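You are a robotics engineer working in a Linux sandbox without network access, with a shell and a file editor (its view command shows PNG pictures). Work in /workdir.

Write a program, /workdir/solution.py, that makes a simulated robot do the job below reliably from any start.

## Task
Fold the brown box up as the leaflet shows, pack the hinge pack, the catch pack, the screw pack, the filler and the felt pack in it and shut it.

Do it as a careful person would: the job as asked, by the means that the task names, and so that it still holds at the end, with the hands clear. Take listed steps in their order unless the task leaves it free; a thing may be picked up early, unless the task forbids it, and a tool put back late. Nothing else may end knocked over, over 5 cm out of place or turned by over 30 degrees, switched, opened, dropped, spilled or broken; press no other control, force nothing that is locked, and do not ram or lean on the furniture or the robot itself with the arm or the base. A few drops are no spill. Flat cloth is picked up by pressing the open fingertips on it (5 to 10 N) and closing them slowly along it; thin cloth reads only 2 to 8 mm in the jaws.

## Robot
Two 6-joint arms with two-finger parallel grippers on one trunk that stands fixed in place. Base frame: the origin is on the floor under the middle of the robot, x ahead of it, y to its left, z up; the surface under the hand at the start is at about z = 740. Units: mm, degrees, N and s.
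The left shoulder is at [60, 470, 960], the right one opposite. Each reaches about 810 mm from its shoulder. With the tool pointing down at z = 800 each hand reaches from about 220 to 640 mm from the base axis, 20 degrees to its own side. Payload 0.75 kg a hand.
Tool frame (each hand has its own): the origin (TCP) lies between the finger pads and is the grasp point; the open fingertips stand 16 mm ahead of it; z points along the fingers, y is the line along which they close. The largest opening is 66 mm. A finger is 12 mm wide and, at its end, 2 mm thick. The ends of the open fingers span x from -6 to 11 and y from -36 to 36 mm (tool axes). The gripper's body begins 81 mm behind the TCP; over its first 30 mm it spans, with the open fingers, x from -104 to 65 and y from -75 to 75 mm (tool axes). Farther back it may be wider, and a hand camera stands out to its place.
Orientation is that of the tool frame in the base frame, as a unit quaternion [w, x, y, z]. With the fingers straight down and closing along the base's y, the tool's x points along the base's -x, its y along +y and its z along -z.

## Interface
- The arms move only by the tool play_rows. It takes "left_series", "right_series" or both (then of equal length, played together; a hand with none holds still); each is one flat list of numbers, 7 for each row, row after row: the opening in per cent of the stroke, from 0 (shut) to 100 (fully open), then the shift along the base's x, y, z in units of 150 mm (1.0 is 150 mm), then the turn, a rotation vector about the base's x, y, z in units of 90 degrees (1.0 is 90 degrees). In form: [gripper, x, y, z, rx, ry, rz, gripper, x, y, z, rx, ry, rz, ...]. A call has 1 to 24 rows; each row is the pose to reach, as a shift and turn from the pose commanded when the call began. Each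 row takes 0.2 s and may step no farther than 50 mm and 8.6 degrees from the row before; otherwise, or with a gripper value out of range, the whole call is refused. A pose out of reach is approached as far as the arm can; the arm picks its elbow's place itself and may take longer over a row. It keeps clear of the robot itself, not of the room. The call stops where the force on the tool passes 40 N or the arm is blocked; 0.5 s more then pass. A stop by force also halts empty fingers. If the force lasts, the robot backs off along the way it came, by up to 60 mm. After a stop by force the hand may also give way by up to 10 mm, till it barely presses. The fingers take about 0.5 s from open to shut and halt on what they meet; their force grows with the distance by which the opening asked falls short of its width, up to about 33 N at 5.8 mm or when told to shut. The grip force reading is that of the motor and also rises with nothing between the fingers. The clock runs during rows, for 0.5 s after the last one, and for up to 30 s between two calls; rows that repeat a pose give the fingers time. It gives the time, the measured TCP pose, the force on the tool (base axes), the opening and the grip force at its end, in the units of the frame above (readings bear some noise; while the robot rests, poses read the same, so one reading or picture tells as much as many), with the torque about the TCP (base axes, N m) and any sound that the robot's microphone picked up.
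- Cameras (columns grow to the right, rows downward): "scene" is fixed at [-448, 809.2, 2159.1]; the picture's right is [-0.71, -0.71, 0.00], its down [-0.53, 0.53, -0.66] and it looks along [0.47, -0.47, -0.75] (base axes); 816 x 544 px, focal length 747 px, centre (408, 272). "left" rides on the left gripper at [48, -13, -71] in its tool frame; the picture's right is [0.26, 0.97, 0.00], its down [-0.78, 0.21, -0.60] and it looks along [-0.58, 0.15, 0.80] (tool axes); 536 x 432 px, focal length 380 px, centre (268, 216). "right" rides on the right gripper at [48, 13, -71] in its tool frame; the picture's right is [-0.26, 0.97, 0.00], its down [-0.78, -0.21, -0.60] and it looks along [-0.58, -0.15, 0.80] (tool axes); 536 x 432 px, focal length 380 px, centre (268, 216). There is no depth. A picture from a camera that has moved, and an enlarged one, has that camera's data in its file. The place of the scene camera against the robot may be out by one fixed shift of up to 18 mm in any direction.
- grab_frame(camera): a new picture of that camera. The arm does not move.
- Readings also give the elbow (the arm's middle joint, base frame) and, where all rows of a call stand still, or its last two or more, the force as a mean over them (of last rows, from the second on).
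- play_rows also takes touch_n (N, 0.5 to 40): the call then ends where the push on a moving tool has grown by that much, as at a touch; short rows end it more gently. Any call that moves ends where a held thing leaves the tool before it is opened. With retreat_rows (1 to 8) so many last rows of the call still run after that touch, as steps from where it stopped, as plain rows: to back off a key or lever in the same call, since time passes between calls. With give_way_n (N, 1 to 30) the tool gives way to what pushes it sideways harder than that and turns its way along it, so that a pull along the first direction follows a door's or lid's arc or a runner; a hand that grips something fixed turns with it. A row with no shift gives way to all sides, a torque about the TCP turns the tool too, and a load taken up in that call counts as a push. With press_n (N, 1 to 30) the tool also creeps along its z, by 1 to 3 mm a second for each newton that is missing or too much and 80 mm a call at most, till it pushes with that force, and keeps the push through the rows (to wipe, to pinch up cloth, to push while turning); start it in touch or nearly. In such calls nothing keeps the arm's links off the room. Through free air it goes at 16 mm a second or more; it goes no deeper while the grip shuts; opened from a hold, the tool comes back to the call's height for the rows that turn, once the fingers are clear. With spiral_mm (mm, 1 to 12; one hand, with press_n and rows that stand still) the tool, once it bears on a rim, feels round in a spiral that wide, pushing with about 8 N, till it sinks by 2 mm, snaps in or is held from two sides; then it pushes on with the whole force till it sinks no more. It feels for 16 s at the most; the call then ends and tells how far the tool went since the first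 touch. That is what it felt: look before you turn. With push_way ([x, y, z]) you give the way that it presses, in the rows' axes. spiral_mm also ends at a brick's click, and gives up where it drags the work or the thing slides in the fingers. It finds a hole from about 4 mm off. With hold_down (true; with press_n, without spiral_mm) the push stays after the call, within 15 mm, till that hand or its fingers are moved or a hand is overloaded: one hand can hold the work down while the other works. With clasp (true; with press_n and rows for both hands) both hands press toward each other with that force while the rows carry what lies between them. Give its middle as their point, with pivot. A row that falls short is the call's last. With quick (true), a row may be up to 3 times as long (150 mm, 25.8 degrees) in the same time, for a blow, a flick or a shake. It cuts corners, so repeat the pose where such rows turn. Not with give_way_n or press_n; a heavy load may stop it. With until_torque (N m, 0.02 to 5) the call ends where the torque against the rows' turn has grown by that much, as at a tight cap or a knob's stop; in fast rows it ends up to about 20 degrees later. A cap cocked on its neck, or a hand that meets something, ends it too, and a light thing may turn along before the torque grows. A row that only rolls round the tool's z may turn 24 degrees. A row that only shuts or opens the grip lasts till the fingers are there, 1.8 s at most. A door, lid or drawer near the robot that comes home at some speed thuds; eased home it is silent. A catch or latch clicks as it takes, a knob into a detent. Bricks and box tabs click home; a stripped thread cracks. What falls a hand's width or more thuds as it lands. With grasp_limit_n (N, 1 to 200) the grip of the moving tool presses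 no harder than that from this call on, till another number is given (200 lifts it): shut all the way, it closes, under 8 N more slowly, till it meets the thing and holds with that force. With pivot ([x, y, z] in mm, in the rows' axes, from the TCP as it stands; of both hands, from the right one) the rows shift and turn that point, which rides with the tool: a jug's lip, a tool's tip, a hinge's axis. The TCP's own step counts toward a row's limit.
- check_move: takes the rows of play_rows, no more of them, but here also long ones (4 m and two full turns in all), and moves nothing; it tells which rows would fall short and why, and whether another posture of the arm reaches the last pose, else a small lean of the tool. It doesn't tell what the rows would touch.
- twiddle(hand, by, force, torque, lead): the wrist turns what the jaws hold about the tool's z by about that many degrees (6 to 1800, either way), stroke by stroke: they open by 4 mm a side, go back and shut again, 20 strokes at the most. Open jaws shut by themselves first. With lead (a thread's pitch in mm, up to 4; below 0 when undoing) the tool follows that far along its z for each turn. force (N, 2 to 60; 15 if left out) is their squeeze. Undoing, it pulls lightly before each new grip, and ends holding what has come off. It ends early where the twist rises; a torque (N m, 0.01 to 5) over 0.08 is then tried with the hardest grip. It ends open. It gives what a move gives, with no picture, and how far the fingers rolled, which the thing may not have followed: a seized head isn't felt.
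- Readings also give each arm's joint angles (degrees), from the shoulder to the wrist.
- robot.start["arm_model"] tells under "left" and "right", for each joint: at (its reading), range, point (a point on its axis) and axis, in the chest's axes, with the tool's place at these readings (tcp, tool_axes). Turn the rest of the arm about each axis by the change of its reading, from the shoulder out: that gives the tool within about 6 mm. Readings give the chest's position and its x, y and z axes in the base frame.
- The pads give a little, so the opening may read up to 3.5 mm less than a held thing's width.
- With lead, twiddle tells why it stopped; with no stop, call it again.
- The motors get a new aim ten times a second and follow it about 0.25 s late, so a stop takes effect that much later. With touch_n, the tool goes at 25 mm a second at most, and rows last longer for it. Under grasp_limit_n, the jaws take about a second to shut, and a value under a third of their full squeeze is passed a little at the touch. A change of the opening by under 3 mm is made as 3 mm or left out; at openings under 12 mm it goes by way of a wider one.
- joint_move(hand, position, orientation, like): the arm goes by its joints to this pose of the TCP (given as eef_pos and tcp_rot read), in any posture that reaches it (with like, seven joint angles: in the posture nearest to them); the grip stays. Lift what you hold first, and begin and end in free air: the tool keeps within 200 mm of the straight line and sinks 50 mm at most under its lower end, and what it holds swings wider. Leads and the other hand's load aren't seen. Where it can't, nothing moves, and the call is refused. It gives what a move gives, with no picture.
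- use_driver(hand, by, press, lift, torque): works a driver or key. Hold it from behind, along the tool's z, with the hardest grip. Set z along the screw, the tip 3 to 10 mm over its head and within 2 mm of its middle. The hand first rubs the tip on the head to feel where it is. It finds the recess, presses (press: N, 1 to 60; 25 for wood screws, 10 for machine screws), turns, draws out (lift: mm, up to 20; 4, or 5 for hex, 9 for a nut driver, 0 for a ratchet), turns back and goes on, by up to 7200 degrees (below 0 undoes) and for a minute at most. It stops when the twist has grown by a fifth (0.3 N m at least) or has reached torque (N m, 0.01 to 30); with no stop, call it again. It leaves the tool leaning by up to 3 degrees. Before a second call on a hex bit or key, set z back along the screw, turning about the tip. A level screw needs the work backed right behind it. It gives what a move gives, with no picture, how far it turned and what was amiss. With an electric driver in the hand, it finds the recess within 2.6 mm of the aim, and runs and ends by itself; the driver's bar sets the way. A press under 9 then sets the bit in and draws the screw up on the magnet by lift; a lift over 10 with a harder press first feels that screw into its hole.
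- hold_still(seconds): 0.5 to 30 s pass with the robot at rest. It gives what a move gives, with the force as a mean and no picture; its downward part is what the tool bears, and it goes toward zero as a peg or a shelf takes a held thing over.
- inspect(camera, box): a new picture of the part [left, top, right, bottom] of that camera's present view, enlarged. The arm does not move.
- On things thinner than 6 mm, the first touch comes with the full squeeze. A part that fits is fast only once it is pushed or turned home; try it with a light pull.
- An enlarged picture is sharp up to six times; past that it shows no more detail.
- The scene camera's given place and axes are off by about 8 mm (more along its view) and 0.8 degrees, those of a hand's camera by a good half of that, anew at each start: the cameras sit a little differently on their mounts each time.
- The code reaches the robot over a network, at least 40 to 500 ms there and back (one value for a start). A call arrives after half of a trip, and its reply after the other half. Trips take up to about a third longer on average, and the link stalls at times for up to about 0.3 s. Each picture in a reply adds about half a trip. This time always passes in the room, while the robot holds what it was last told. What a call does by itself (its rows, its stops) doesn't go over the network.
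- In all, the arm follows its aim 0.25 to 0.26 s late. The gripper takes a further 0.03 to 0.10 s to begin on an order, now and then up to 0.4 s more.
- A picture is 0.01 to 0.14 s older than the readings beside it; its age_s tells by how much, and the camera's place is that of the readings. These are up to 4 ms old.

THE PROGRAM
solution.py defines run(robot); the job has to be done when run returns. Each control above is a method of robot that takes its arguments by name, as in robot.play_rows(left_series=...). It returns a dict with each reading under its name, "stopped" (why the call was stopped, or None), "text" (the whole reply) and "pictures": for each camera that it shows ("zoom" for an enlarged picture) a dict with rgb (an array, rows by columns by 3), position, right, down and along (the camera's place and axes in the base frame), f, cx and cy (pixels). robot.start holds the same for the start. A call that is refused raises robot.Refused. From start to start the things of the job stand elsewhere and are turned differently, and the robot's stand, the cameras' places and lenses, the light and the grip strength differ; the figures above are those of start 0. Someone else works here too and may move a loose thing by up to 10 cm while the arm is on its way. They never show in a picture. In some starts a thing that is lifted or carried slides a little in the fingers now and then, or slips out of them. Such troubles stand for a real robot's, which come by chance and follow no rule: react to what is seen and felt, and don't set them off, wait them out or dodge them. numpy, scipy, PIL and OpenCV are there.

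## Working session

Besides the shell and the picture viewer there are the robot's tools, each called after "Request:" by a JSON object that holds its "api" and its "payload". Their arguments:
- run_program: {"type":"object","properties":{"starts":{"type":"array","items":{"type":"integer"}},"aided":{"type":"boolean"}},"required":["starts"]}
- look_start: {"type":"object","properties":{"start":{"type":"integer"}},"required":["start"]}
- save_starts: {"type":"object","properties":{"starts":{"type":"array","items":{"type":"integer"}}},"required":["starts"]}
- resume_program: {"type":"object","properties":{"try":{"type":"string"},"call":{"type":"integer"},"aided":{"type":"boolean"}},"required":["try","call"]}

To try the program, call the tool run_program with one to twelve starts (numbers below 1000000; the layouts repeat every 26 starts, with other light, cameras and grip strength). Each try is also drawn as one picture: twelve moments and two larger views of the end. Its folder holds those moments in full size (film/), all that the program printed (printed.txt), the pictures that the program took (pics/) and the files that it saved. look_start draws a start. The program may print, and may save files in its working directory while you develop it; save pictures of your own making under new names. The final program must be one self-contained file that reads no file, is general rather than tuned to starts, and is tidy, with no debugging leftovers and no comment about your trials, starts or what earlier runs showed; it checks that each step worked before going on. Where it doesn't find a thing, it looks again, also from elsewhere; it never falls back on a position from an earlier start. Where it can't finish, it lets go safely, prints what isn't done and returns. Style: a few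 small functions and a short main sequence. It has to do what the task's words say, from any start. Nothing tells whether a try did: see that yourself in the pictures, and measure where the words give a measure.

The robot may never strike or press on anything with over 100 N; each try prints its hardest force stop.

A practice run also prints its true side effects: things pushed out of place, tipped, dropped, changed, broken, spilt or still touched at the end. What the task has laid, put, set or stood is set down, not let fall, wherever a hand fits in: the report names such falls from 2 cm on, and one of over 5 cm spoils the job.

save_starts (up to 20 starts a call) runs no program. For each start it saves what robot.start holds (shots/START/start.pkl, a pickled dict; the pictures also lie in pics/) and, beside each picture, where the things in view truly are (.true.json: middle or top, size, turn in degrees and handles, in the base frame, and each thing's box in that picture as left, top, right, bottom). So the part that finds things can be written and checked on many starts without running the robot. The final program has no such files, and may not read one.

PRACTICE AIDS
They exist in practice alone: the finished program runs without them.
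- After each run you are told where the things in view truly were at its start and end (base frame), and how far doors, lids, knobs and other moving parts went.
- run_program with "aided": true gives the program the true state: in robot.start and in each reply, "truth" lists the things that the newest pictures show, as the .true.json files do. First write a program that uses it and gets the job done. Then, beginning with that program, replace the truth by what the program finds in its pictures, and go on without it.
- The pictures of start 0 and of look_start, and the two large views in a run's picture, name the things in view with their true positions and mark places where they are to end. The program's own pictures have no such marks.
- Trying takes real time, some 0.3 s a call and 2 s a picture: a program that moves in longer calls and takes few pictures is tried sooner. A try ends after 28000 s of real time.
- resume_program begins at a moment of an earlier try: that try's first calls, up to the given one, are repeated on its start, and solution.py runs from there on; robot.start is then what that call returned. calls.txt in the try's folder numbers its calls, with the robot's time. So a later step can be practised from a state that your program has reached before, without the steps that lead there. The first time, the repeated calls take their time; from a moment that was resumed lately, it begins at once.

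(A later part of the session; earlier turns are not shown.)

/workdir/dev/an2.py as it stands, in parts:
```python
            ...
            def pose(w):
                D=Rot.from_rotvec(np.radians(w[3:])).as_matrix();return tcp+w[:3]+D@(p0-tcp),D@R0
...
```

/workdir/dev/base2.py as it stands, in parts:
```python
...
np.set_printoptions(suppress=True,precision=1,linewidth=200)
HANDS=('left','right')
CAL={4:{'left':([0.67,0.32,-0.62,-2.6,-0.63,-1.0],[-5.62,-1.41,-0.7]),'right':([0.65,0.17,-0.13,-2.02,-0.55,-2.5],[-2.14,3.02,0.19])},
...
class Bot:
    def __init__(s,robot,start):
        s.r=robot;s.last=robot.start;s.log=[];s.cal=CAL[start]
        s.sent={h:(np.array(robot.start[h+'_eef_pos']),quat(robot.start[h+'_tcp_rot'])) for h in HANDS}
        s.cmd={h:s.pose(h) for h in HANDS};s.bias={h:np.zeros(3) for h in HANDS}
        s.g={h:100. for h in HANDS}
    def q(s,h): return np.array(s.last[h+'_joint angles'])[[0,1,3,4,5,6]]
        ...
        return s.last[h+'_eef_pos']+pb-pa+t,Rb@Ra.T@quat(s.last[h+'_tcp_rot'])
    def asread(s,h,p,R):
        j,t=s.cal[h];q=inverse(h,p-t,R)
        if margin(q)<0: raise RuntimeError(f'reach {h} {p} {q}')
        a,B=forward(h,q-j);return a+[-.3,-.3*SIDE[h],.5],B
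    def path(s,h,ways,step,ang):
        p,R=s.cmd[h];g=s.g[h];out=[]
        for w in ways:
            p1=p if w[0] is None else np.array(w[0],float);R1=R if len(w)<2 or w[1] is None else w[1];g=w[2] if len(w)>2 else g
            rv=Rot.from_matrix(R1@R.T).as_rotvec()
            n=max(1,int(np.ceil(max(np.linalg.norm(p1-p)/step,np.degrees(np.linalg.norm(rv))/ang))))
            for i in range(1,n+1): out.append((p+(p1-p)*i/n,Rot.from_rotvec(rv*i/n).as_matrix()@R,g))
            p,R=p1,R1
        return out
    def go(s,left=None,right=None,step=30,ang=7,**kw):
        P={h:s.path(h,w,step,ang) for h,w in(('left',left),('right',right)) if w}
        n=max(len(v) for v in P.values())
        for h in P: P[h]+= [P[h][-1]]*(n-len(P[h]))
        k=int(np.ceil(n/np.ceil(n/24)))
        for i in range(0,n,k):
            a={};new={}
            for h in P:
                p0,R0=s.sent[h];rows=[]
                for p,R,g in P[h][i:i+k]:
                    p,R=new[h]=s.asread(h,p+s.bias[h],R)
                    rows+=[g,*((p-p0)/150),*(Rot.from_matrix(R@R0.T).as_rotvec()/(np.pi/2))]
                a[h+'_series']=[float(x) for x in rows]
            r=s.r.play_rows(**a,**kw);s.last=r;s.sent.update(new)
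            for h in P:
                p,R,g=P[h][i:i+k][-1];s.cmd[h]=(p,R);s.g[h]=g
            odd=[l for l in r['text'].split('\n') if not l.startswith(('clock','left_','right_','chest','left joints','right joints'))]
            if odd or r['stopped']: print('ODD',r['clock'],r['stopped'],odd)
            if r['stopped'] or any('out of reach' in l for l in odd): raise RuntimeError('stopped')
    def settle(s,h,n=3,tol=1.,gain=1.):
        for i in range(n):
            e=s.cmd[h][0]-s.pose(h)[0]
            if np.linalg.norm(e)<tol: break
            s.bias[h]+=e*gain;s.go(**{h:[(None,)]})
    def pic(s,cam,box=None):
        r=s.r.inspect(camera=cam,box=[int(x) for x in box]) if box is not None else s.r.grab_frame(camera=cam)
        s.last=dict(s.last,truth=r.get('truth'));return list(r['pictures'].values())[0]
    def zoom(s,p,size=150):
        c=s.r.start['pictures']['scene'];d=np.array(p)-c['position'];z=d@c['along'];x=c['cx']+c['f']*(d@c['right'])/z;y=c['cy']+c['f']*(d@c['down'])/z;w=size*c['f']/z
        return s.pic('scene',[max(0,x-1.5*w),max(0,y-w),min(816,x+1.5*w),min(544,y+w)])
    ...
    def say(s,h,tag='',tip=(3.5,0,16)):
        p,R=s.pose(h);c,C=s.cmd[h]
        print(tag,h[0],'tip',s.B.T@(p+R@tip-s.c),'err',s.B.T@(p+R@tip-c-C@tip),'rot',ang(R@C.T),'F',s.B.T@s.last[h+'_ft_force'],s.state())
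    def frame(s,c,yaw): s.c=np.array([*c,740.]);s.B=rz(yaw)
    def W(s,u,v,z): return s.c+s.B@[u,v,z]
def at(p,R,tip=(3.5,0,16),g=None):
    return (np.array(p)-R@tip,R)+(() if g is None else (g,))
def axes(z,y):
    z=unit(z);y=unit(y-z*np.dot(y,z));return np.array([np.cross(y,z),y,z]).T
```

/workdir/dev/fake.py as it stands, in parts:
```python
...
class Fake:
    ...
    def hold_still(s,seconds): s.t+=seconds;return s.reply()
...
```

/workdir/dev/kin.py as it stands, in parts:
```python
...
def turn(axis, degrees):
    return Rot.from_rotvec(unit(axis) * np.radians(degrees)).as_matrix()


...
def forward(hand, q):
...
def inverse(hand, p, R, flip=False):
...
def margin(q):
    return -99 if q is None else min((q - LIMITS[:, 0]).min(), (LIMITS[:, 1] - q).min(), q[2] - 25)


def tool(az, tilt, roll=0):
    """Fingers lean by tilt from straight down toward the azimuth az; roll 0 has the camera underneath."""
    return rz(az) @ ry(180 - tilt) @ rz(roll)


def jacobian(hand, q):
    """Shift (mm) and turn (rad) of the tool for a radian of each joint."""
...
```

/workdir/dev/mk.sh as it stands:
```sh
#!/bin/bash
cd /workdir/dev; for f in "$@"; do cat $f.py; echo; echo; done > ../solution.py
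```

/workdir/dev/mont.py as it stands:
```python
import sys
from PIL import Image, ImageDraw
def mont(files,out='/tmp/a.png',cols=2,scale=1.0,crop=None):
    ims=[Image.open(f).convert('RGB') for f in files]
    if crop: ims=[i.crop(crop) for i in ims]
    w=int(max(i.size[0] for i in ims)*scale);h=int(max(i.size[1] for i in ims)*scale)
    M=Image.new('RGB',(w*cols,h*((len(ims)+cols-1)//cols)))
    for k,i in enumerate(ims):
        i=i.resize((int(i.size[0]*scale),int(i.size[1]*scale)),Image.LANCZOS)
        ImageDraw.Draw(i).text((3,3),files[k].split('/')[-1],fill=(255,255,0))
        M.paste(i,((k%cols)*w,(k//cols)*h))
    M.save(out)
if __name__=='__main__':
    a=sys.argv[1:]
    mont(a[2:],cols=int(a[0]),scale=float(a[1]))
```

```bash
cd /workdir/dev; python3 - <<'E'
s=open('base2.py').read()
s=s.replace("""    def asread(s,h,p,R):
        j,t=s.cal[h];q=inverse(h,p-t,R)
        if margin(q)<0: raise RuntimeError(f'reach {h} {p} {q}')
""","""    def asread(s,h,p,R,f):
        j,t=s.cal[h];q=inverse(h,p-t,R)
        if margin(q)<0: raise RuntimeError(f'reach {h} {p} {q}')
        q=q+np.degrees(jacobian(h,q).T@np.r_[f,np.cross(16*R[:,2],f)]/1000/STIFF)
""")
s=s.replace("HANDS=('left','right')","HANDS=('left','right');STIFF=np.array([300,320,420,120,120,40.])")
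s=s.replace("s.g={h:100. for h in HANDS}","s.g={h:100. for h in HANDS};s.f={h:np.zeros(3) for h in HANDS}")
s=s.replace("p,R=s.cmd[h];g=s.g[h];out=[]","p,R=s.cmd[h];g=s.g[h];f=s.f[h];out=[]")
s=s.replace("g=w[2] if len(w)>2 else g\n","g=w[2] if len(w)>2 and w[2] is not None else g;f1=np.array(w[3],float) if len(w)>3 and w[3] is not None else f\n")
s=s.replace("np.linalg.norm(p1-p)/step,","np.linalg.norm(p1-p)/step,np.linalg.norm(f1-f)/4,")
s=s.replace("@R,g))\n            p,R=p1,R1","@R,g,f+(f1-f)*i/n))\n            p,R,f=p1,R1,f1")
s=s.replace("for p,R,g in P[h][i:i+k]:","for p,R,g,f in P[h][i:i+k]:").replace("p+s.bias[h],R)","p+s.bias[h],R,f)").replace("p,R,g=P[h][i:i+k][-1];s.cmd[h]=(p,R);s.g[h]=g","p,R,g,f=P[h][i:i+k][-1];s.cmd[h]=(p,R);s.g[h]=g;s.f[h]=f")
s=s.replace("g=None):\n    return (np.array(p)-R@tip,R)+(() if g is None else (g,))","g=None,f=None):\n    return (np.array(p)-R@tip,R,g,f)")
open('base2.py','w').write(s)
E
cat > e2.py <<'E'
def run(robot):
    b=Bot(robot,1);b.frame((407,13),169.56);W=b.W;B=b.B
    Rh=tool(60,35)
    Rl=B@turn([0,1,0],15)@axes([0,np.sin(.3),-np.cos(.3)],np.array([-1.,0,0]))
    tip=(9.5,-33,16);ht=(10,0,16)
    b.go(right=[at(W(-10,80,60),Rh,ht,g=0)],left=[at(W(165,-70,90),Rl,tip)])
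    b.go(right=[at(W(-10,80,12),Rh,ht)],left=[at(W(165,-70,12),Rl,tip)])
    b.settle('right');b.say('right','',ht)
    for f in (0,4,8,12):
        b.go(right=[at(W(-10,80,3),Rh,ht,f=[0,0,-f])],step=15);b.say('right',f,ht)
    for i in range(2): b.settle('left',1,.3);b.say('left','',tip)
    for f in (0,1,2):
        b.go(left=[at(W(165,-70,0),Rl,tip,f=[0,0,-f])],step=15);b.say('left',f,tip)
    b.pic('left');b.pic('scene')
    for u in (157,154,151):
        b.go(left=[at(W(u,-70,0),Rl,tip)],step=15);b.say('left',u,tip)
    b.pic('left')
    arc=lambda a,r: at(W(101.5+r*np.cos(np.radians(a)),-70,r*np.sin(np.radians(a))),Rl,tip,f=[0,0,0])
    for a in (5,10,20,30,45,60,75,90):
        b.go(left=[arc(a,48)],step=8);b.say('left',a,tip)
        if a in(20,60,90): b.pic('left')
    for a in (100,115,130,145,160):
        r=42;b.go(left=[arc(a,r)],step=8);b.say('left',a,tip)
        if a in (100,130,160):
            b.zoom(W(0,0,0),200)
            b.go(left=[arc(x,r) for x in range(a,25,-15)],step=12);b.say('left','back',tip)
            b.last=robot.hold_still(seconds=3);b.say('left','wait',tip)
            b.go(left=[arc(x,r) for x in range(40,a+1,15)],step=12) if a<160 else 0
    b.zoom(W(0,0,0),200)
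E
./mk.sh kin base2 e2;python3 fake.py 1 | tail -3
```

```text
4 r tip [-8.  82.6 -1.1] err [ 2.   2.6 -4.1] rot [-0.4  0.4  0.1] F [ 0.6  0.3 -0.4] [407.0, 13.0, 741.0] 170.0 t0 
8 r tip [-6.1 84.9 -5.6] err [ 3.9  4.9 -8.6] rot [-0.8  0.9  0.1] F [ 0.6  0.3 -0.4] [407.0, 13.0, 741.0] 170.0 t0 
12 r tip [ -4.3  87.2 -10. ] err [  5.7   7.2 -13. ] rot [-1.2  1.3  0.2] F [ 0.6  0.3 -0.4] [407.0, 13.0, 741.0] 170.0 t0 Traceback (most recent call last):
  File "/workdir/dev/fake.py", line 30, in <module>
    g={};exec(compile(open('/workdir/solution.py').read(),'solution.py','exec'),g);f=Fake(int(sys.argv[1]));g['run'](f);print('fake ok',f.t)
                                                                                                            ~~~~~~~~^^^
  File "solution.py", line 157, in run
    for i in range(2): b.settle('left',1,.3);b.say('left','',tip)
                       ~~~~~~~~^^^^^^^^^^^^^
  File "solution.py", line 126, in settle
    s.bias[h]+=e*gain;s.go(**{h:[(None,)]})
                      ~~~~^^^^^^^^^^^^^^^^^
  File "solution.py", line 116, in go
    r=s.r.play_rows(**a,**kw);s.last=r;s.sent.update(new)
  File "/workdir/dev/fake.py", line 25, in play_rows
    s.t+=.2*len(x)+.7;return s.reply()
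            ~~~^^^
TypeError: object of type 'NoneType' has no len()
```

```bash
cd /workdir/dev; sed -i 's/s.t+=.2\*len(x)+.7/s.t+=.2*len(left_series or right_series)\/7+.7/' fake.py; python3 fake.py 1 2>&1| tail -2
```

```text
wait l tip [133.7 -70.   27. ] err [-0. -0. -0.] rot [ 0. -0.  0.] F [ 0.1  0.7 -1.3] [407.0, 13.0, 741.0] 170.0 t0 
fake ok 47.90000000000002
```

Request:
{"api": "run_program", "payload": {"starts": [1], "aided": true}}

```text
start 1: the program ran to its end; ended at 53 s after 48 calls; force stops 0; side effects: fit box is still touched; picture: runs/006_start1/film.png
truly, at the start (base frame, mm): brown box middle [407.0, 13.0, 741.0], turned 170.0 degrees; hinge pack middle [354.0, 287.0, 750.0], turned 129.0 degrees; brown box inside top [407.0, 12.0, 743.0], turned 170.0 degrees; catch pack middle [364.0, -473.0, 750.0], turned -135.0 degrees; screw pack middle [477.0, 304.0, 750.0], turned -156.0 degrees; filler middle [455.0, -459.0, 750.0], turned 169.0 degrees; felt pack middle [325.0, -393.0, 749.0], turned 177.0 degrees; brown box lid middle [361.0, -234.0, 741.0], turned to 0.0 degrees (shut 90.0, open 0.0); brown box right side middle [281.0, 37.0, 741.0], turned to 0.0 degrees (shut 90.0, open 0.0); brown box right lid wing middle [245.0, -216.0, 741.0], turned to 0.0 degrees (shut 90.0, open 0.0); brown box right front ear middle [304.0, 162.0, 741.0], turned to -0.0 degrees (shut 90.0, open 0.0); brown box back wall middle [384.0, -113.0, 741.0], turned to -0.0 degrees (shut 90.0, open 0.0); brown box lid flap middle [340.0, -350.0, 741.0], turned to 0.0 degrees (shut 90.0, open 0.0); brown box left lid wing middle [477.0, -259.0, 741.0], turned to 0.0 degrees (shut 90.0, open 0.0); brown box right back ear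 middle [258.0, -89.0, 741.0], turned to 0.0 degrees (shut 90.0, open 0.0); brown box front wall middle [430.0, 139.0, 741.0], turned to -0.0 degrees (shut 90.0, open 0.0)
truly, at the end (base frame, mm): brown box middle [411.0, 13.0, 741.0], turned 168.0 degrees; hinge pack middle [354.0, 287.0, 750.0], turned 129.0 degrees; brown box inside top [410.0, 11.0, 743.0], turned 168.0 degrees; catch pack middle [364.0, -473.0, 750.0], turned -135.0 degrees; filler middle [455.0, -459.0, 750.0], turned 169.0 degrees; felt pack middle [325.0, -393.0, 749.0], turned 177.0 degrees; brown box back wall middle [384.0, -113.0, 741.0], turned to 0.1 degrees (shut 90.0, open 0.0); brown box right side middle [285.0, 39.0, 742.0], turned to 0.4 degrees (shut 90.0, open 0.0); brown box right front ear middle [312.0, 164.0, 742.0], turned to -0.0 degrees (shut 90.0, open 0.0); brown box left back ear middle [510.0, -138.0, 742.0], turned to 0.5 degrees (shut 90.0, open 0.0); brown box front wall middle [437.0, 138.0, 742.0], turned to 0.1 degrees (shut 90.0, open 0.0); brown box left side middle [536.0, -14.0, 742.0], turned to 0.0 degrees (shut 90.0, open 0.0); brown box right back ear middle [259.0, -85.0, 742.0], turned to 0.2 degrees (shut 90.0, open 0.0); brown box wall top middle [443.0, 168.0, 742.0], turned to -0.0 degrees (shut 90.0, open 0.0); brown box lid middle [359.0, -233.0, 742.0], turned to -0.1 degrees (shut 90.0, open 0.0); brown box inner wall middle [450.0, 196.0, 742.0], turned to -0.0 degrees (shut 90.0, open 0.0)
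truly, parts that move: brown box lid turns from 90 (shut) to 0 (open) degrees: 0 at the start, -0.1 to 0 on the way, -0.1 at the end; brown box right side turns from 90 (shut) to 0 (open) degrees: 0 at the start, 0 to 6.3 on the way, 0.4 at the end; brown box right lid wing turns from 90 (shut) to 0 (open) degrees: 0 at the start, 0 to 0 on the way, 0 at the end; brown box right front ear turns from 90 (shut) to 0 (open) degrees: -0 at the start, -0 to -0 on the way, -0 at the end; brown box back wall turns from 90 (shut) to 0 (open) degrees: -0 at the start, -0 to 0.6 on the way, 0.1 at the end; brown box lid flap turns from 90 (shut) to 0 (open) degrees: 0 at the start, 0 to 0 on the way, 0 at the end; brown box left lid wing turns from 90 (shut) to 0 (open) degrees: 0 at the start, 0 to 0 on the way, 0 at the end; brown box right back ear turns from 90 (shut) to 0 (open) degrees: 0 at the start, 0 to 0.2 on the way, 0.2 at the end
2  -2.6 -16. ] rot [ 2.2  2.7 -0.5] F [ 1.8  2.  -3.5] [407.0, 14.0, 741.0] 170.0 t0 
30 l tip [153.1 -74.2   4.5] err [ 10.   -4.2 -19.5] rot [ 2.6  2.9 -0.6] F [ 3.5 -0.3 -4.1] [408.0, 14.0, 741.0] 169.0 t0 rs=2
45 l tip [148.9 -76.3  10.5] err [ 13.5  -6.3 -23.4] rot [ 3.2  3.5 -0.8] F [ 5.2 -1.2 -5. ] [410.0, 13.0, 742.0] 168.0 t1 bw=1 rs=6 lbe=1 rbe=0
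60 l tip [131.4 -72.4  25.1] err [  5.9  -2.4 -16.5] rot [ 2.   2.7 -0. ] F [-0.7  0.5 -1. ] [411.0, 13.0, 741.0] 168.0 t0 bw=0 rs=0 lbe=1 fw=0 rbe=0 l=-0
75 l tip [118.1 -70.9  34. ] err [  4.1  -0.9 -12.4] rot [ 1.5  2.5 -0.6] F [ 0.7 -0.8 -0.7] [411.0, 13.0, 741.0] 168.0 t0 bw=0 rs=0 fw=0 lbe=1 rbe=0 l=-0
90 l tip [103.9 -69.1  43. ] err [ 2.4  0.9 -5. ] rot [ 0.7  1.9 -0.6] F [ 2.  -1.9  0.7] [411.0, 13.0, 741.0] 168.0 t0 bw=0 rs=0 fw=0 lbe=1 rbe=0 l=-0
100 l tip [ 95.2 -68.3  41.6] err [1.  1.7 0.2] rot [ 0.4  1.6 -0.6] F [ 2.4 -1.8  0.9] [411.0, 13.0, 741.0] 168.0 t0 bw=0 rs=0 fw=0 lbe=1 rbe=0 l=-0
back l tip [134.5 -70.9  16.1] err [  0.8  -0.9 -10.9] rot [ 1.3  2.3 -0.3] F [-2.7  1.  -1.5] [411.0, 13.0, 741.0] 168.0 t0 bw=0 rs=0 lbe=1 fw=0 rbe=0 l=-0
wait l tip [135.4 -71.5  15.5] err [  1.7  -1.5 -11.5] rot [ 1.5  2.3 -0.5] F [-1.5  0.8 -2.3] [411.0, 13.0, 741.0] 168.0 t0 bw=0 rs=0 lbe=1 fw=0 rbe=0 l=-0
115 l tip [ 84.6 -68.2  37.7] err [ 0.8  1.8 -0.4] rot [ 0.5  1.5 -0.6] F [ 3.2 -1.7  1.5] [411.0, 13.0, 741.0] 168.0 t0 bw=0 rs=0 fw=0 lbe=1 rbe=0
130 l tip [ 75.9 -67.8  31.3] err [ 1.3  2.2 -0.9] rot [ 0.4  1.4 -0.6] F [ 2.9 -1.3  1.3] [411.0, 13.0, 741.0] 168.0 t0 bw=0 fw=0 rs=0 lbe=1 rbe=0
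back l tip [134.3 -72.1  14.7] err [  0.6  -2.1 -12.3] rot [ 1.7  2.7 -0.4] F [-3.5  2.7 -1.8] [411.0, 13.0, 741.0] 168.0 t0 bw=0 rs=0 lbe=1 fw=0 rbe=0
wait l tip [134.8 -71.7  14.9] err [  1.1  -1.7 -12.1] rot [ 1.6  2.5 -0.4] F [-2.5  2.2 -1.7] [411.0, 13.0, 741.0] 168.0 t0 bw=0 rs=0 lbe=0 fw=0 rbe=0 l=-0
145 l tip [ 69.2 -68.9  23. ] err [ 2.1  1.1 -1.1] rot [ 0.7  1.7 -0.7] F [ 3.2 -1.9  0.9] [411.0, 13.0, 741.0] 168.0 t0 bw=0 fw=0 rs=0 lbe=0 rbe=0
160 l tip [ 64.  -68.8  13.2] err [ 2.   1.2 -1.1] rot [ 0.7  1.8 -0.7] F [ 1.9 -1.6  1.6] [411.0, 13.0, 741.0] 168.0 t0 bw=0 fw=0 rs=0 lbe=0 rbe=0
back l tip [134.8 -70.9  15.3] err [  1.1  -0.9 -11.7] rot [ 1.5  2.6 -0.2] F [-2.7  0.6 -2.4] [411.0, 13.0, 741.0] 168.0 t0 bw=0 rs=0 lbe=0 fw=0 rbe=0 l=-0
wait l tip [135.5 -71.1  15.5] err [  1.8  -1.1 -11.5] rot [ 1.5  2.6 -0.2] F [-2.2  1.2 -2.1] [411.0, 13.0, 741.0] 168.0 t0 bw=0 rs=0 lbe=0 fw=0 rbe=0 l=-0
```

```bash
cd /workdir; d=$(ls -d runs/* | tail -1); head -20 $d/printed.txt; ls $d/pics/*png
```

```text
 r tip [-9.7 80.3 10.7] err [ 0.3  0.3 -1.3] rot [0.2 1.  0.2] F [0.9 0.9 1.6] [407.0, 13.0, 741.0] 170.0 t0 
0 r tip [-8.9 80.6  4.5] err [1.1 0.6 1.5] rot [-0.1  0.9  0.2] F [0.5 2.1 2.4] [407.0, 13.0, 741.0] 170.0 t0 
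4 r tip [-9.2 80.1  3.3] err [0.8 0.1 0.3] rot [0.1 1.  0. ] F [0.8 1.2 3.7] [407.0, 13.0, 741.0] 170.0 t0 
8 r tip [-9.3 79.9  3.1] err [ 0.7 -0.1  0.1] rot [0.  0.8 0.5] F [1.2 4.4 8.5] [407.0, 13.0, 741.0] 170.0 t0 
12 r tip [-9.1 79.4  3.4] err [ 0.9 -0.6  0.4] rot [0.2 1.  0. ] F [-1.  -1.9 10.1] [407.0, 14.0, 741.0] 170.0 t0 
 l tip [168.2 -73.4  11.1] err [ 3.2 -3.4 -0.9] rot [ 0.7  1.5 -0.3] F [ 1.1 -1.2  2.1] [407.0, 14.0, 741.0] 170.0 t0 
 l tip [164.1 -69.3  13. ] err [-0.9  0.7  1. ] rot [ 0.3  1.2 -0.3] F [ 2.2 -2.5  0.4] [407.0, 14.0, 741.0] 170.0 t0 
0 l tip [165.4 -69.8   1.3] err [0.4 0.2 1.3] rot [ 0.6  1.5 -0.4] F [ 1.6 -1.8  2.2] [407.0, 14.0, 741.0] 170.0 t0 
1 l tip [165.2 -69.4   1. ] err [0.2 0.6 1. ] rot [ 0.5  1.4 -0.4] F [ 1.4 -1.3  1.5] [407.0, 14.0, 741.0] 170.0 t0 
2 l tip [164.8 -68.8   0. ] err [-0.2  1.2  0. ] rot [ 0.4  1.4 -0.4] F [ 0.3 -0.3  1.5] [407.0, 14.0, 741.0] 170.0 t0 
157 l tip [158.3 -68.7  -0.8] err [ 1.3  1.3 -0.8] rot [ 0.4  1.2 -0.5] F [ 2.5 -1.2  0.8] [407.0, 14.0, 741.0] 170.0 t0 
154 l tip [155.2 -69.2  -1.2] err [ 1.2  0.8 -1.2] rot [ 0.5  1.2 -0.5] F [ 2.6 -2.3  1.3] [407.0, 14.0, 741.0] 170.0 t0 
151 l tip [154.2 -68.9  -1.1] err [ 3.2  1.1 -1.1] rot [ 0.7  1.5 -0.6] F [ 4.6 -2.4  2.6] [407.0, 14.0, 741.0] 170.0 t0 
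5 l tip [154.1 -69.2  -0.5] err [ 4.8  0.8 -4.7] rot [ 1.   2.  -0.6] F [ 4.6 -0.8 -3. ] [407.0, 14.0, 741.0] 170.0 t0 
10 l tip [154.4 -70.3  -0.1] err [ 5.6 -0.3 -8.5] rot [ 1.5  2.2 -0.5] F [ 2.2  1.  -1.2] [407.0, 14.0, 741.0] 170.0 t0 
20 l tip [154.8 -72.6   0.4] err [  8.2  -2.6 -16. ] rot [ 2.2  2.7 -0.5] F [ 1.8  2.  -3.5] [407.0, 14.0, 741.0] 170.0 t0 
30 l tip [153.1 -74.2   4.5] err [ 10.   -4.2 -19.5] rot [ 2.6  2.9 -0.6] F [ 3.5 -0.3 -4.1] [408.0, 14.0, 741.0] 169.0 t0 rs=2
45 l tip [148.9 -76.3  10.5] err [ 13.5  -6.3 -23.4] rot [ 3.2  3.5 -0.8] F [ 5.2 -1.2 -5. ] [410.0, 13.0, 742.0] 168.0 t1 bw=1 rs=6 lbe=1 rbe=0
60 l tip [131.4 -72.4  25.1] err [  5.9  -2.4 -16.5] rot [ 2.   2.7 -0. ] F [-0.7  0.5 -1. ] [411.0, 13.0, 741.0] 168.0 t0 bw=0 rs=0 lbe=1 fw=0 rbe=0 l=-0
75 l tip [118.1 -70.9  34. ] err [  4.1  -0.9 -12.4] rot [ 1.5  2.5 -0.6] F [ 0.7 -0.8 -0.7] [411.0, 13.0, 741.0] 168.0 t0 bw=0 rs=0 fw=0 lbe=1 rbe=0 l=-0
runs/006_start1/pics/000_left.png
runs/006_start1/pics/000_right.png
runs/006_start1/pics/000_scene.png
runs/006_start1/pics/017_left.png
runs/006_start1/pics/018_scene.png
runs/006_start1/pics/022_left.png
runs/006_start1/pics/027_left.png
runs/006_start1/pics/031_left.png
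runs/006_start1/pics/035_left.png
runs/006_start1/pics/037_zoom.png
runs/006_start1/pics/044_zoom.png
runs/006_start1/pics/052_zoom.png
runs/006_start1/pics/056_zoom.png
```

```bash
cd /workdir; python3 dev/mont.py 2 1 runs/006_start1/pics/{017_left,022_left,027_left,037_zoom}.png
```

```text
(no output)
```

View /tmp/a.png

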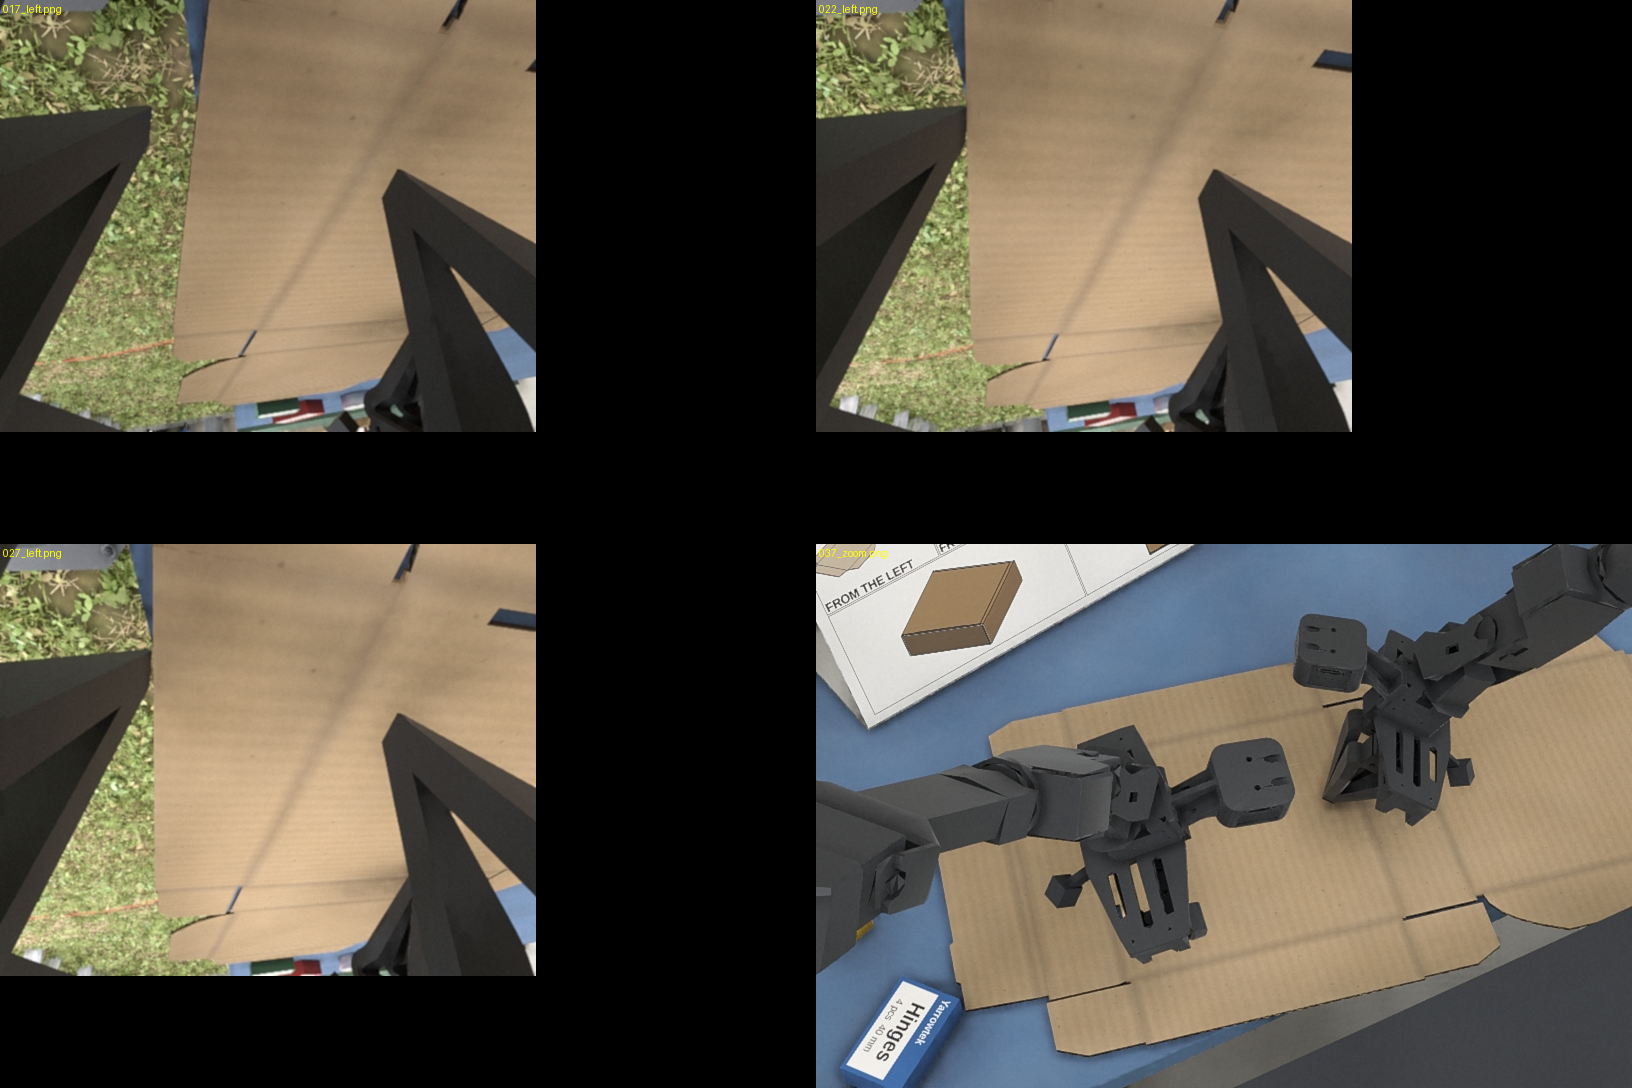

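```bash
cd /workdir/dev; cat > e3.py <<'E'
def run(robot):
    b=Bot(robot);out=[]
    for (p,az,tl) in [((340,200,860),-50,20),((450,120,850),-50,40)]:
        P={'left':(np.array(p,float),tool(az,tl,20)),'right':(np.array(p,float)*[1,-1,1],tool(-az,tl,-20))}
        b.go(left=[P['left']],right=[P['right']])
        q0={h:inverse(h,*P[h]) for h in HANDS}
        seq=list(np.arange(.5,3.1,.5))+list(np.arange(2.5,-3.1,-.5))+list(np.arange(-2.5,.1,.5))+[0,0]
        for d in seq:
            s=np.array([1,1,-1 if tl==40 else 1,1,1,1])
            b.go(**{h:[forward(h,q0[h]+d*s)] for h in HANDS})
            out.append((tl,d,{h:(b.q(h)-q0[h],b.pose(h)[0]-b.cmd[h][0],b.last[h+'_ft_force']) for h in HANDS}))
    pickle.dump(out,open('log.pkl','wb'))
E
./mk.sh kin base e3;python3 fake.py 1 | tail -3; rm -f log.pkl
```

```text
fake ok 50.99999999999995
```

Request:
{"api": "run_program", "payload": {"starts": [1,4]}}

```text
start 1: the program ran to its end; ended at 50 s after 54 calls; force stops 0; side effects: none; picture: runs/007_start1/film.png
truly, at the start (base frame, mm): brown box middle [407.0, 13.0, 741.0], turned 170.0 degrees; hinge pack middle [354.0, 287.0, 750.0], turned 129.0 degrees; brown box inside top [407.0, 12.0, 743.0], turned 170.0 degrees; catch pack middle [364.0, -473.0, 750.0], turned -135.0 degrees; screw pack middle [477.0, 304.0, 750.0], turned -156.0 degrees; filler middle [455.0, -459.0, 750.0], turned 169.0 degrees; felt pack middle [325.0, -393.0, 749.0], turned 177.0 degrees; brown box lid middle [361.0, -234.0, 741.0], turned to 0.0 degrees (shut 90.0, open 0.0); brown box right side middle [281.0, 37.0, 741.0], turned to 0.0 degrees (shut 90.0, open 0.0); brown box right lid wing middle [245.0, -216.0, 741.0], turned to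 0.0 degrees (shut 90.0, open 0.0); brown box right front ear middle [304.0, 162.0, 741.0], turned to -0.0 degrees (shut 90.0, open 0.0); brown box back wall middle [384.0, -113.0, 741.0], turned to -0.0 degrees (shut 90.0, open 0.0); brown box lid flap middle [340.0, -350.0, 741.0], turned to 0.0 degrees (shut 90.0, open 0.0); brown box left lid wing middle [477.0, -259.0, 741.0], turned to 0.0 degrees (shut 90.0, open 0.0); brown box right back ear middle [258.0, -89.0, 741.0], turned to 0.0 degrees (shut 90.0, open 0.0); brown box front wall middle [430.0, 139.0, 741.0], turned to -0.0 degrees (shut 90.0, open 0.0)
truly, at the end (base frame, mm): brown box middle [407.0, 13.0, 741.0], turned 170.0 degrees; hinge pack middle [354.0, 287.0, 750.0], turned 129.0 degrees; brown box inside top [407.0, 12.0, 743.0], turned 170.0 degrees; catch pack middle [364.0, -473.0, 750.0], turned -135.0 degrees; screw pack middle [477.0, 304.0, 750.0], turned -156.0 degrees; filler middle [455.0, -459.0, 750.0], turned 169.0 degrees; felt pack middle [325.0, -393.0, 749.0], turned 177.0 degrees; brown box front wall middle [430.0, 139.0, 741.0], turned to -0.0 degrees (shut 90.0, open 0.0); brown box wall top middle [436.0, 169.0, 741.0], turned to -0.0 degrees (shut 90.0, open 0.0); brown box left back ear middle [510.0, -135.0, 741.0], turned to 0.0 degrees (shut 90.0, open 0.0); brown box back wall middle [384.0, -113.0, 741.0], turned to -0.0 degrees (shut 90.0, open 0.0); brown box inner wall middle [441.0, 198.0, 741.0], turned to -0.0 degrees (shut 90.0, open 0.0); brown box left front ear middle [556.0, 115.0, 741.0], turned to -0.0 degrees (shut 90.0, open 0.0); brown box left lid wing middle [477.0, -259.0, 741.0], turned to 0.0 degrees (shut 90.0, open 0.0); brown box lid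 middle [361.0, -234.0, 741.0], turned to 0.0 degrees (shut 90.0, open 0.0); brown box right front ear middle [304.0, 162.0, 741.0], turned to -0.0 degrees (shut 90.0, open 0.0)
truly, parts that move: brown box lid turns from 90 (shut) to 0 (open) degrees: 0 at the start, 0 to 0 on the way, 0 at the end; brown box right side turns from 90 (shut) to 0 (open) degrees: 0 at the start, 0 to 0 on the way, 0 at the end; brown box right lid wing turns from 90 (shut) to 0 (open) degrees: 0 at the start, 0 to 0 on the way, 0 at the end; brown box right front ear turns from 90 (shut) to 0 (open) degrees: -0 at the start, -0 to -0 on the way, -0 at the end; brown box back wall turns from 90 (shut) to 0 (open) degrees: -0 at the start, -0 to -0 on the way, -0 at the end; brown box lid flap turns from 90 (shut) to 0 (open) degrees: 0 at the start, 0 to 0 on the way, 0 at the end; brown box left lid wing turns from 90 (shut) to 0 (open) degrees: 0 at the start, 0 to 0 on the way, 0 at the end; brown box right back ear turns from 90 (shut) to 0 (open) degrees: 0 at the start, 0 to 0 on the way, 0 at the end

start 4: the program ran to its end; ended at 54 s after 54 calls; force stops 0; side effects: none; picture: runs/007_start4/film.png
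truly, at the start (base frame, mm): brown box middle [494.0, 23.0, 741.0], turned 178.0 degrees; hinge pack middle [683.0, 285.0, 750.0], turned -14.0 degrees; brown box inside top [494.0, 21.0, 743.0], turned 178.0 degrees; catch pack middle [459.0, -490.0, 750.0], turned -93.0 degrees; screw pack middle [434.0, 388.0, 750.0], turned 15.0 degrees; filler middle [365.0, -443.0, 750.0], turned 84.0 degrees; felt pack middle [325.0, -356.0, 749.0], turned 35.0 degrees; brown box lid middle [485.0, -228.0, 741.0], turned to 0.0 degrees (shut 90.0, open 0.0); brown box right lid wing middle [366.0, -227.0, 741.0], turned to 0.0 degrees (shut 90.0, open 0.0); brown box lid flap middle [480.0, -347.0, 741.0], turned to 0.0 degrees (shut 90.0, open 0.0); brown box right side middle [366.0, 28.0, 741.0], turned to 0.0 degrees (shut 90.0, open 0.0); brown box right front ear middle [371.0, 155.0, 741.0], turned to -0.0 degrees (shut 90.0, open 0.0); brown box back wall middle [489.0, -105.0, 741.0], turned to -0.0 degrees (shut 90.0, open 0.0); brown box right back ear middle [361.0, -100.0, 741.0], turned to 0.0 degrees (shut 90.0, open 0.0); brown box left lid wing middle [602.0, -236.0, 741.0], turned to 0.0 degrees (shut 90.0, open 0.0); brown box front wall middle [499.0, 151.0, 741.0], turned to -0.0 degrees (shut 90.0, open 0.0)
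truly, at the end (base frame, mm): brown box middle [494.0, 23.0, 741.0], turned 178.0 degrees; hinge pack middle [683.0, 285.0, 750.0], turned -14.0 degrees; brown box inside top [494.0, 21.0, 743.0], turned 178.0 degrees; catch pack middle [459.0, -490.0, 750.0], turned -93.0 degrees; screw pack middle [434.0, 388.0, 750.0], turned 15.0 degrees; filler middle [365.0, -443.0, 750.0], turned 84.0 degrees; felt pack middle [325.0, -356.0, 749.0], turned 35.0 degrees; brown box back wall middle [489.0, -105.0, 741.0], turned to -0.0 degrees (shut 90.0, open 0.0); brown box front wall middle [499.0, 151.0, 741.0], turned to -0.0 degrees (shut 90.0, open 0.0); brown box right back ear middle [361.0, -100.0, 741.0], turned to 0.0 degrees (shut 90.0, open 0.0); brown box right front ear middle [371.0, 155.0, 741.0], turned to -0.0 degrees (shut 90.0, open 0.0); brown box wall top middle [500.0, 181.0, 741.0], turned to -0.0 degrees (shut 90.0, open 0.0); brown box inner wall middle [501.0, 210.0, 741.0], turned to 0.0 degrees (shut 90.0, open 0.0); brown box lid middle [485.0, -228.0, 741.0], turned to 0.0 degrees (shut 90.0, open 0.0); brown box right side middle [366.0, 28.0, 741.0], turned to 0.0 degrees (shut 90.0, open 0.0); brown box right lid wing middle [366.0, -227.0, 741.0], turned to 0.0 degrees (shut 90.0, open 0.0)
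truly, parts that move: brown box lid turns from 90 (shut) to 0 (open) degrees: 0 at the start, 0 to 0 on the way, 0 at the end; brown box right lid wing turns from 90 (shut) to 0 (open) degrees: 0 at the start, 0 to 0 on the way, 0 at the end; brown box lid flap turns from 90 (shut) to 0 (open) degrees: 0 at the start, 0 to 0 on the way, 0 at the end; brown box right side turns from 90 (shut) to 0 (open) degrees: 0 at the start, 0 to 0 on the way, 0 at the end; brown box right front ear turns from 90 (shut) to 0 (open) degrees: -0 at the start, -0 to -0 on the way, -0 at the end; brown box back wall turns from 90 (shut) to 0 (open) degrees: -0 at the start, -0 to -0 on the way, -0 at the end; brown box right back ear turns from 90 (shut) to 0 (open) degrees: 0 at the start, 0 to 0 on the way, 0 at the end; brown box left lid wing turns from 90 (shut) to 0 (open) degrees: 0 at the start, 0 to 0 on the way, 0 at the end
```

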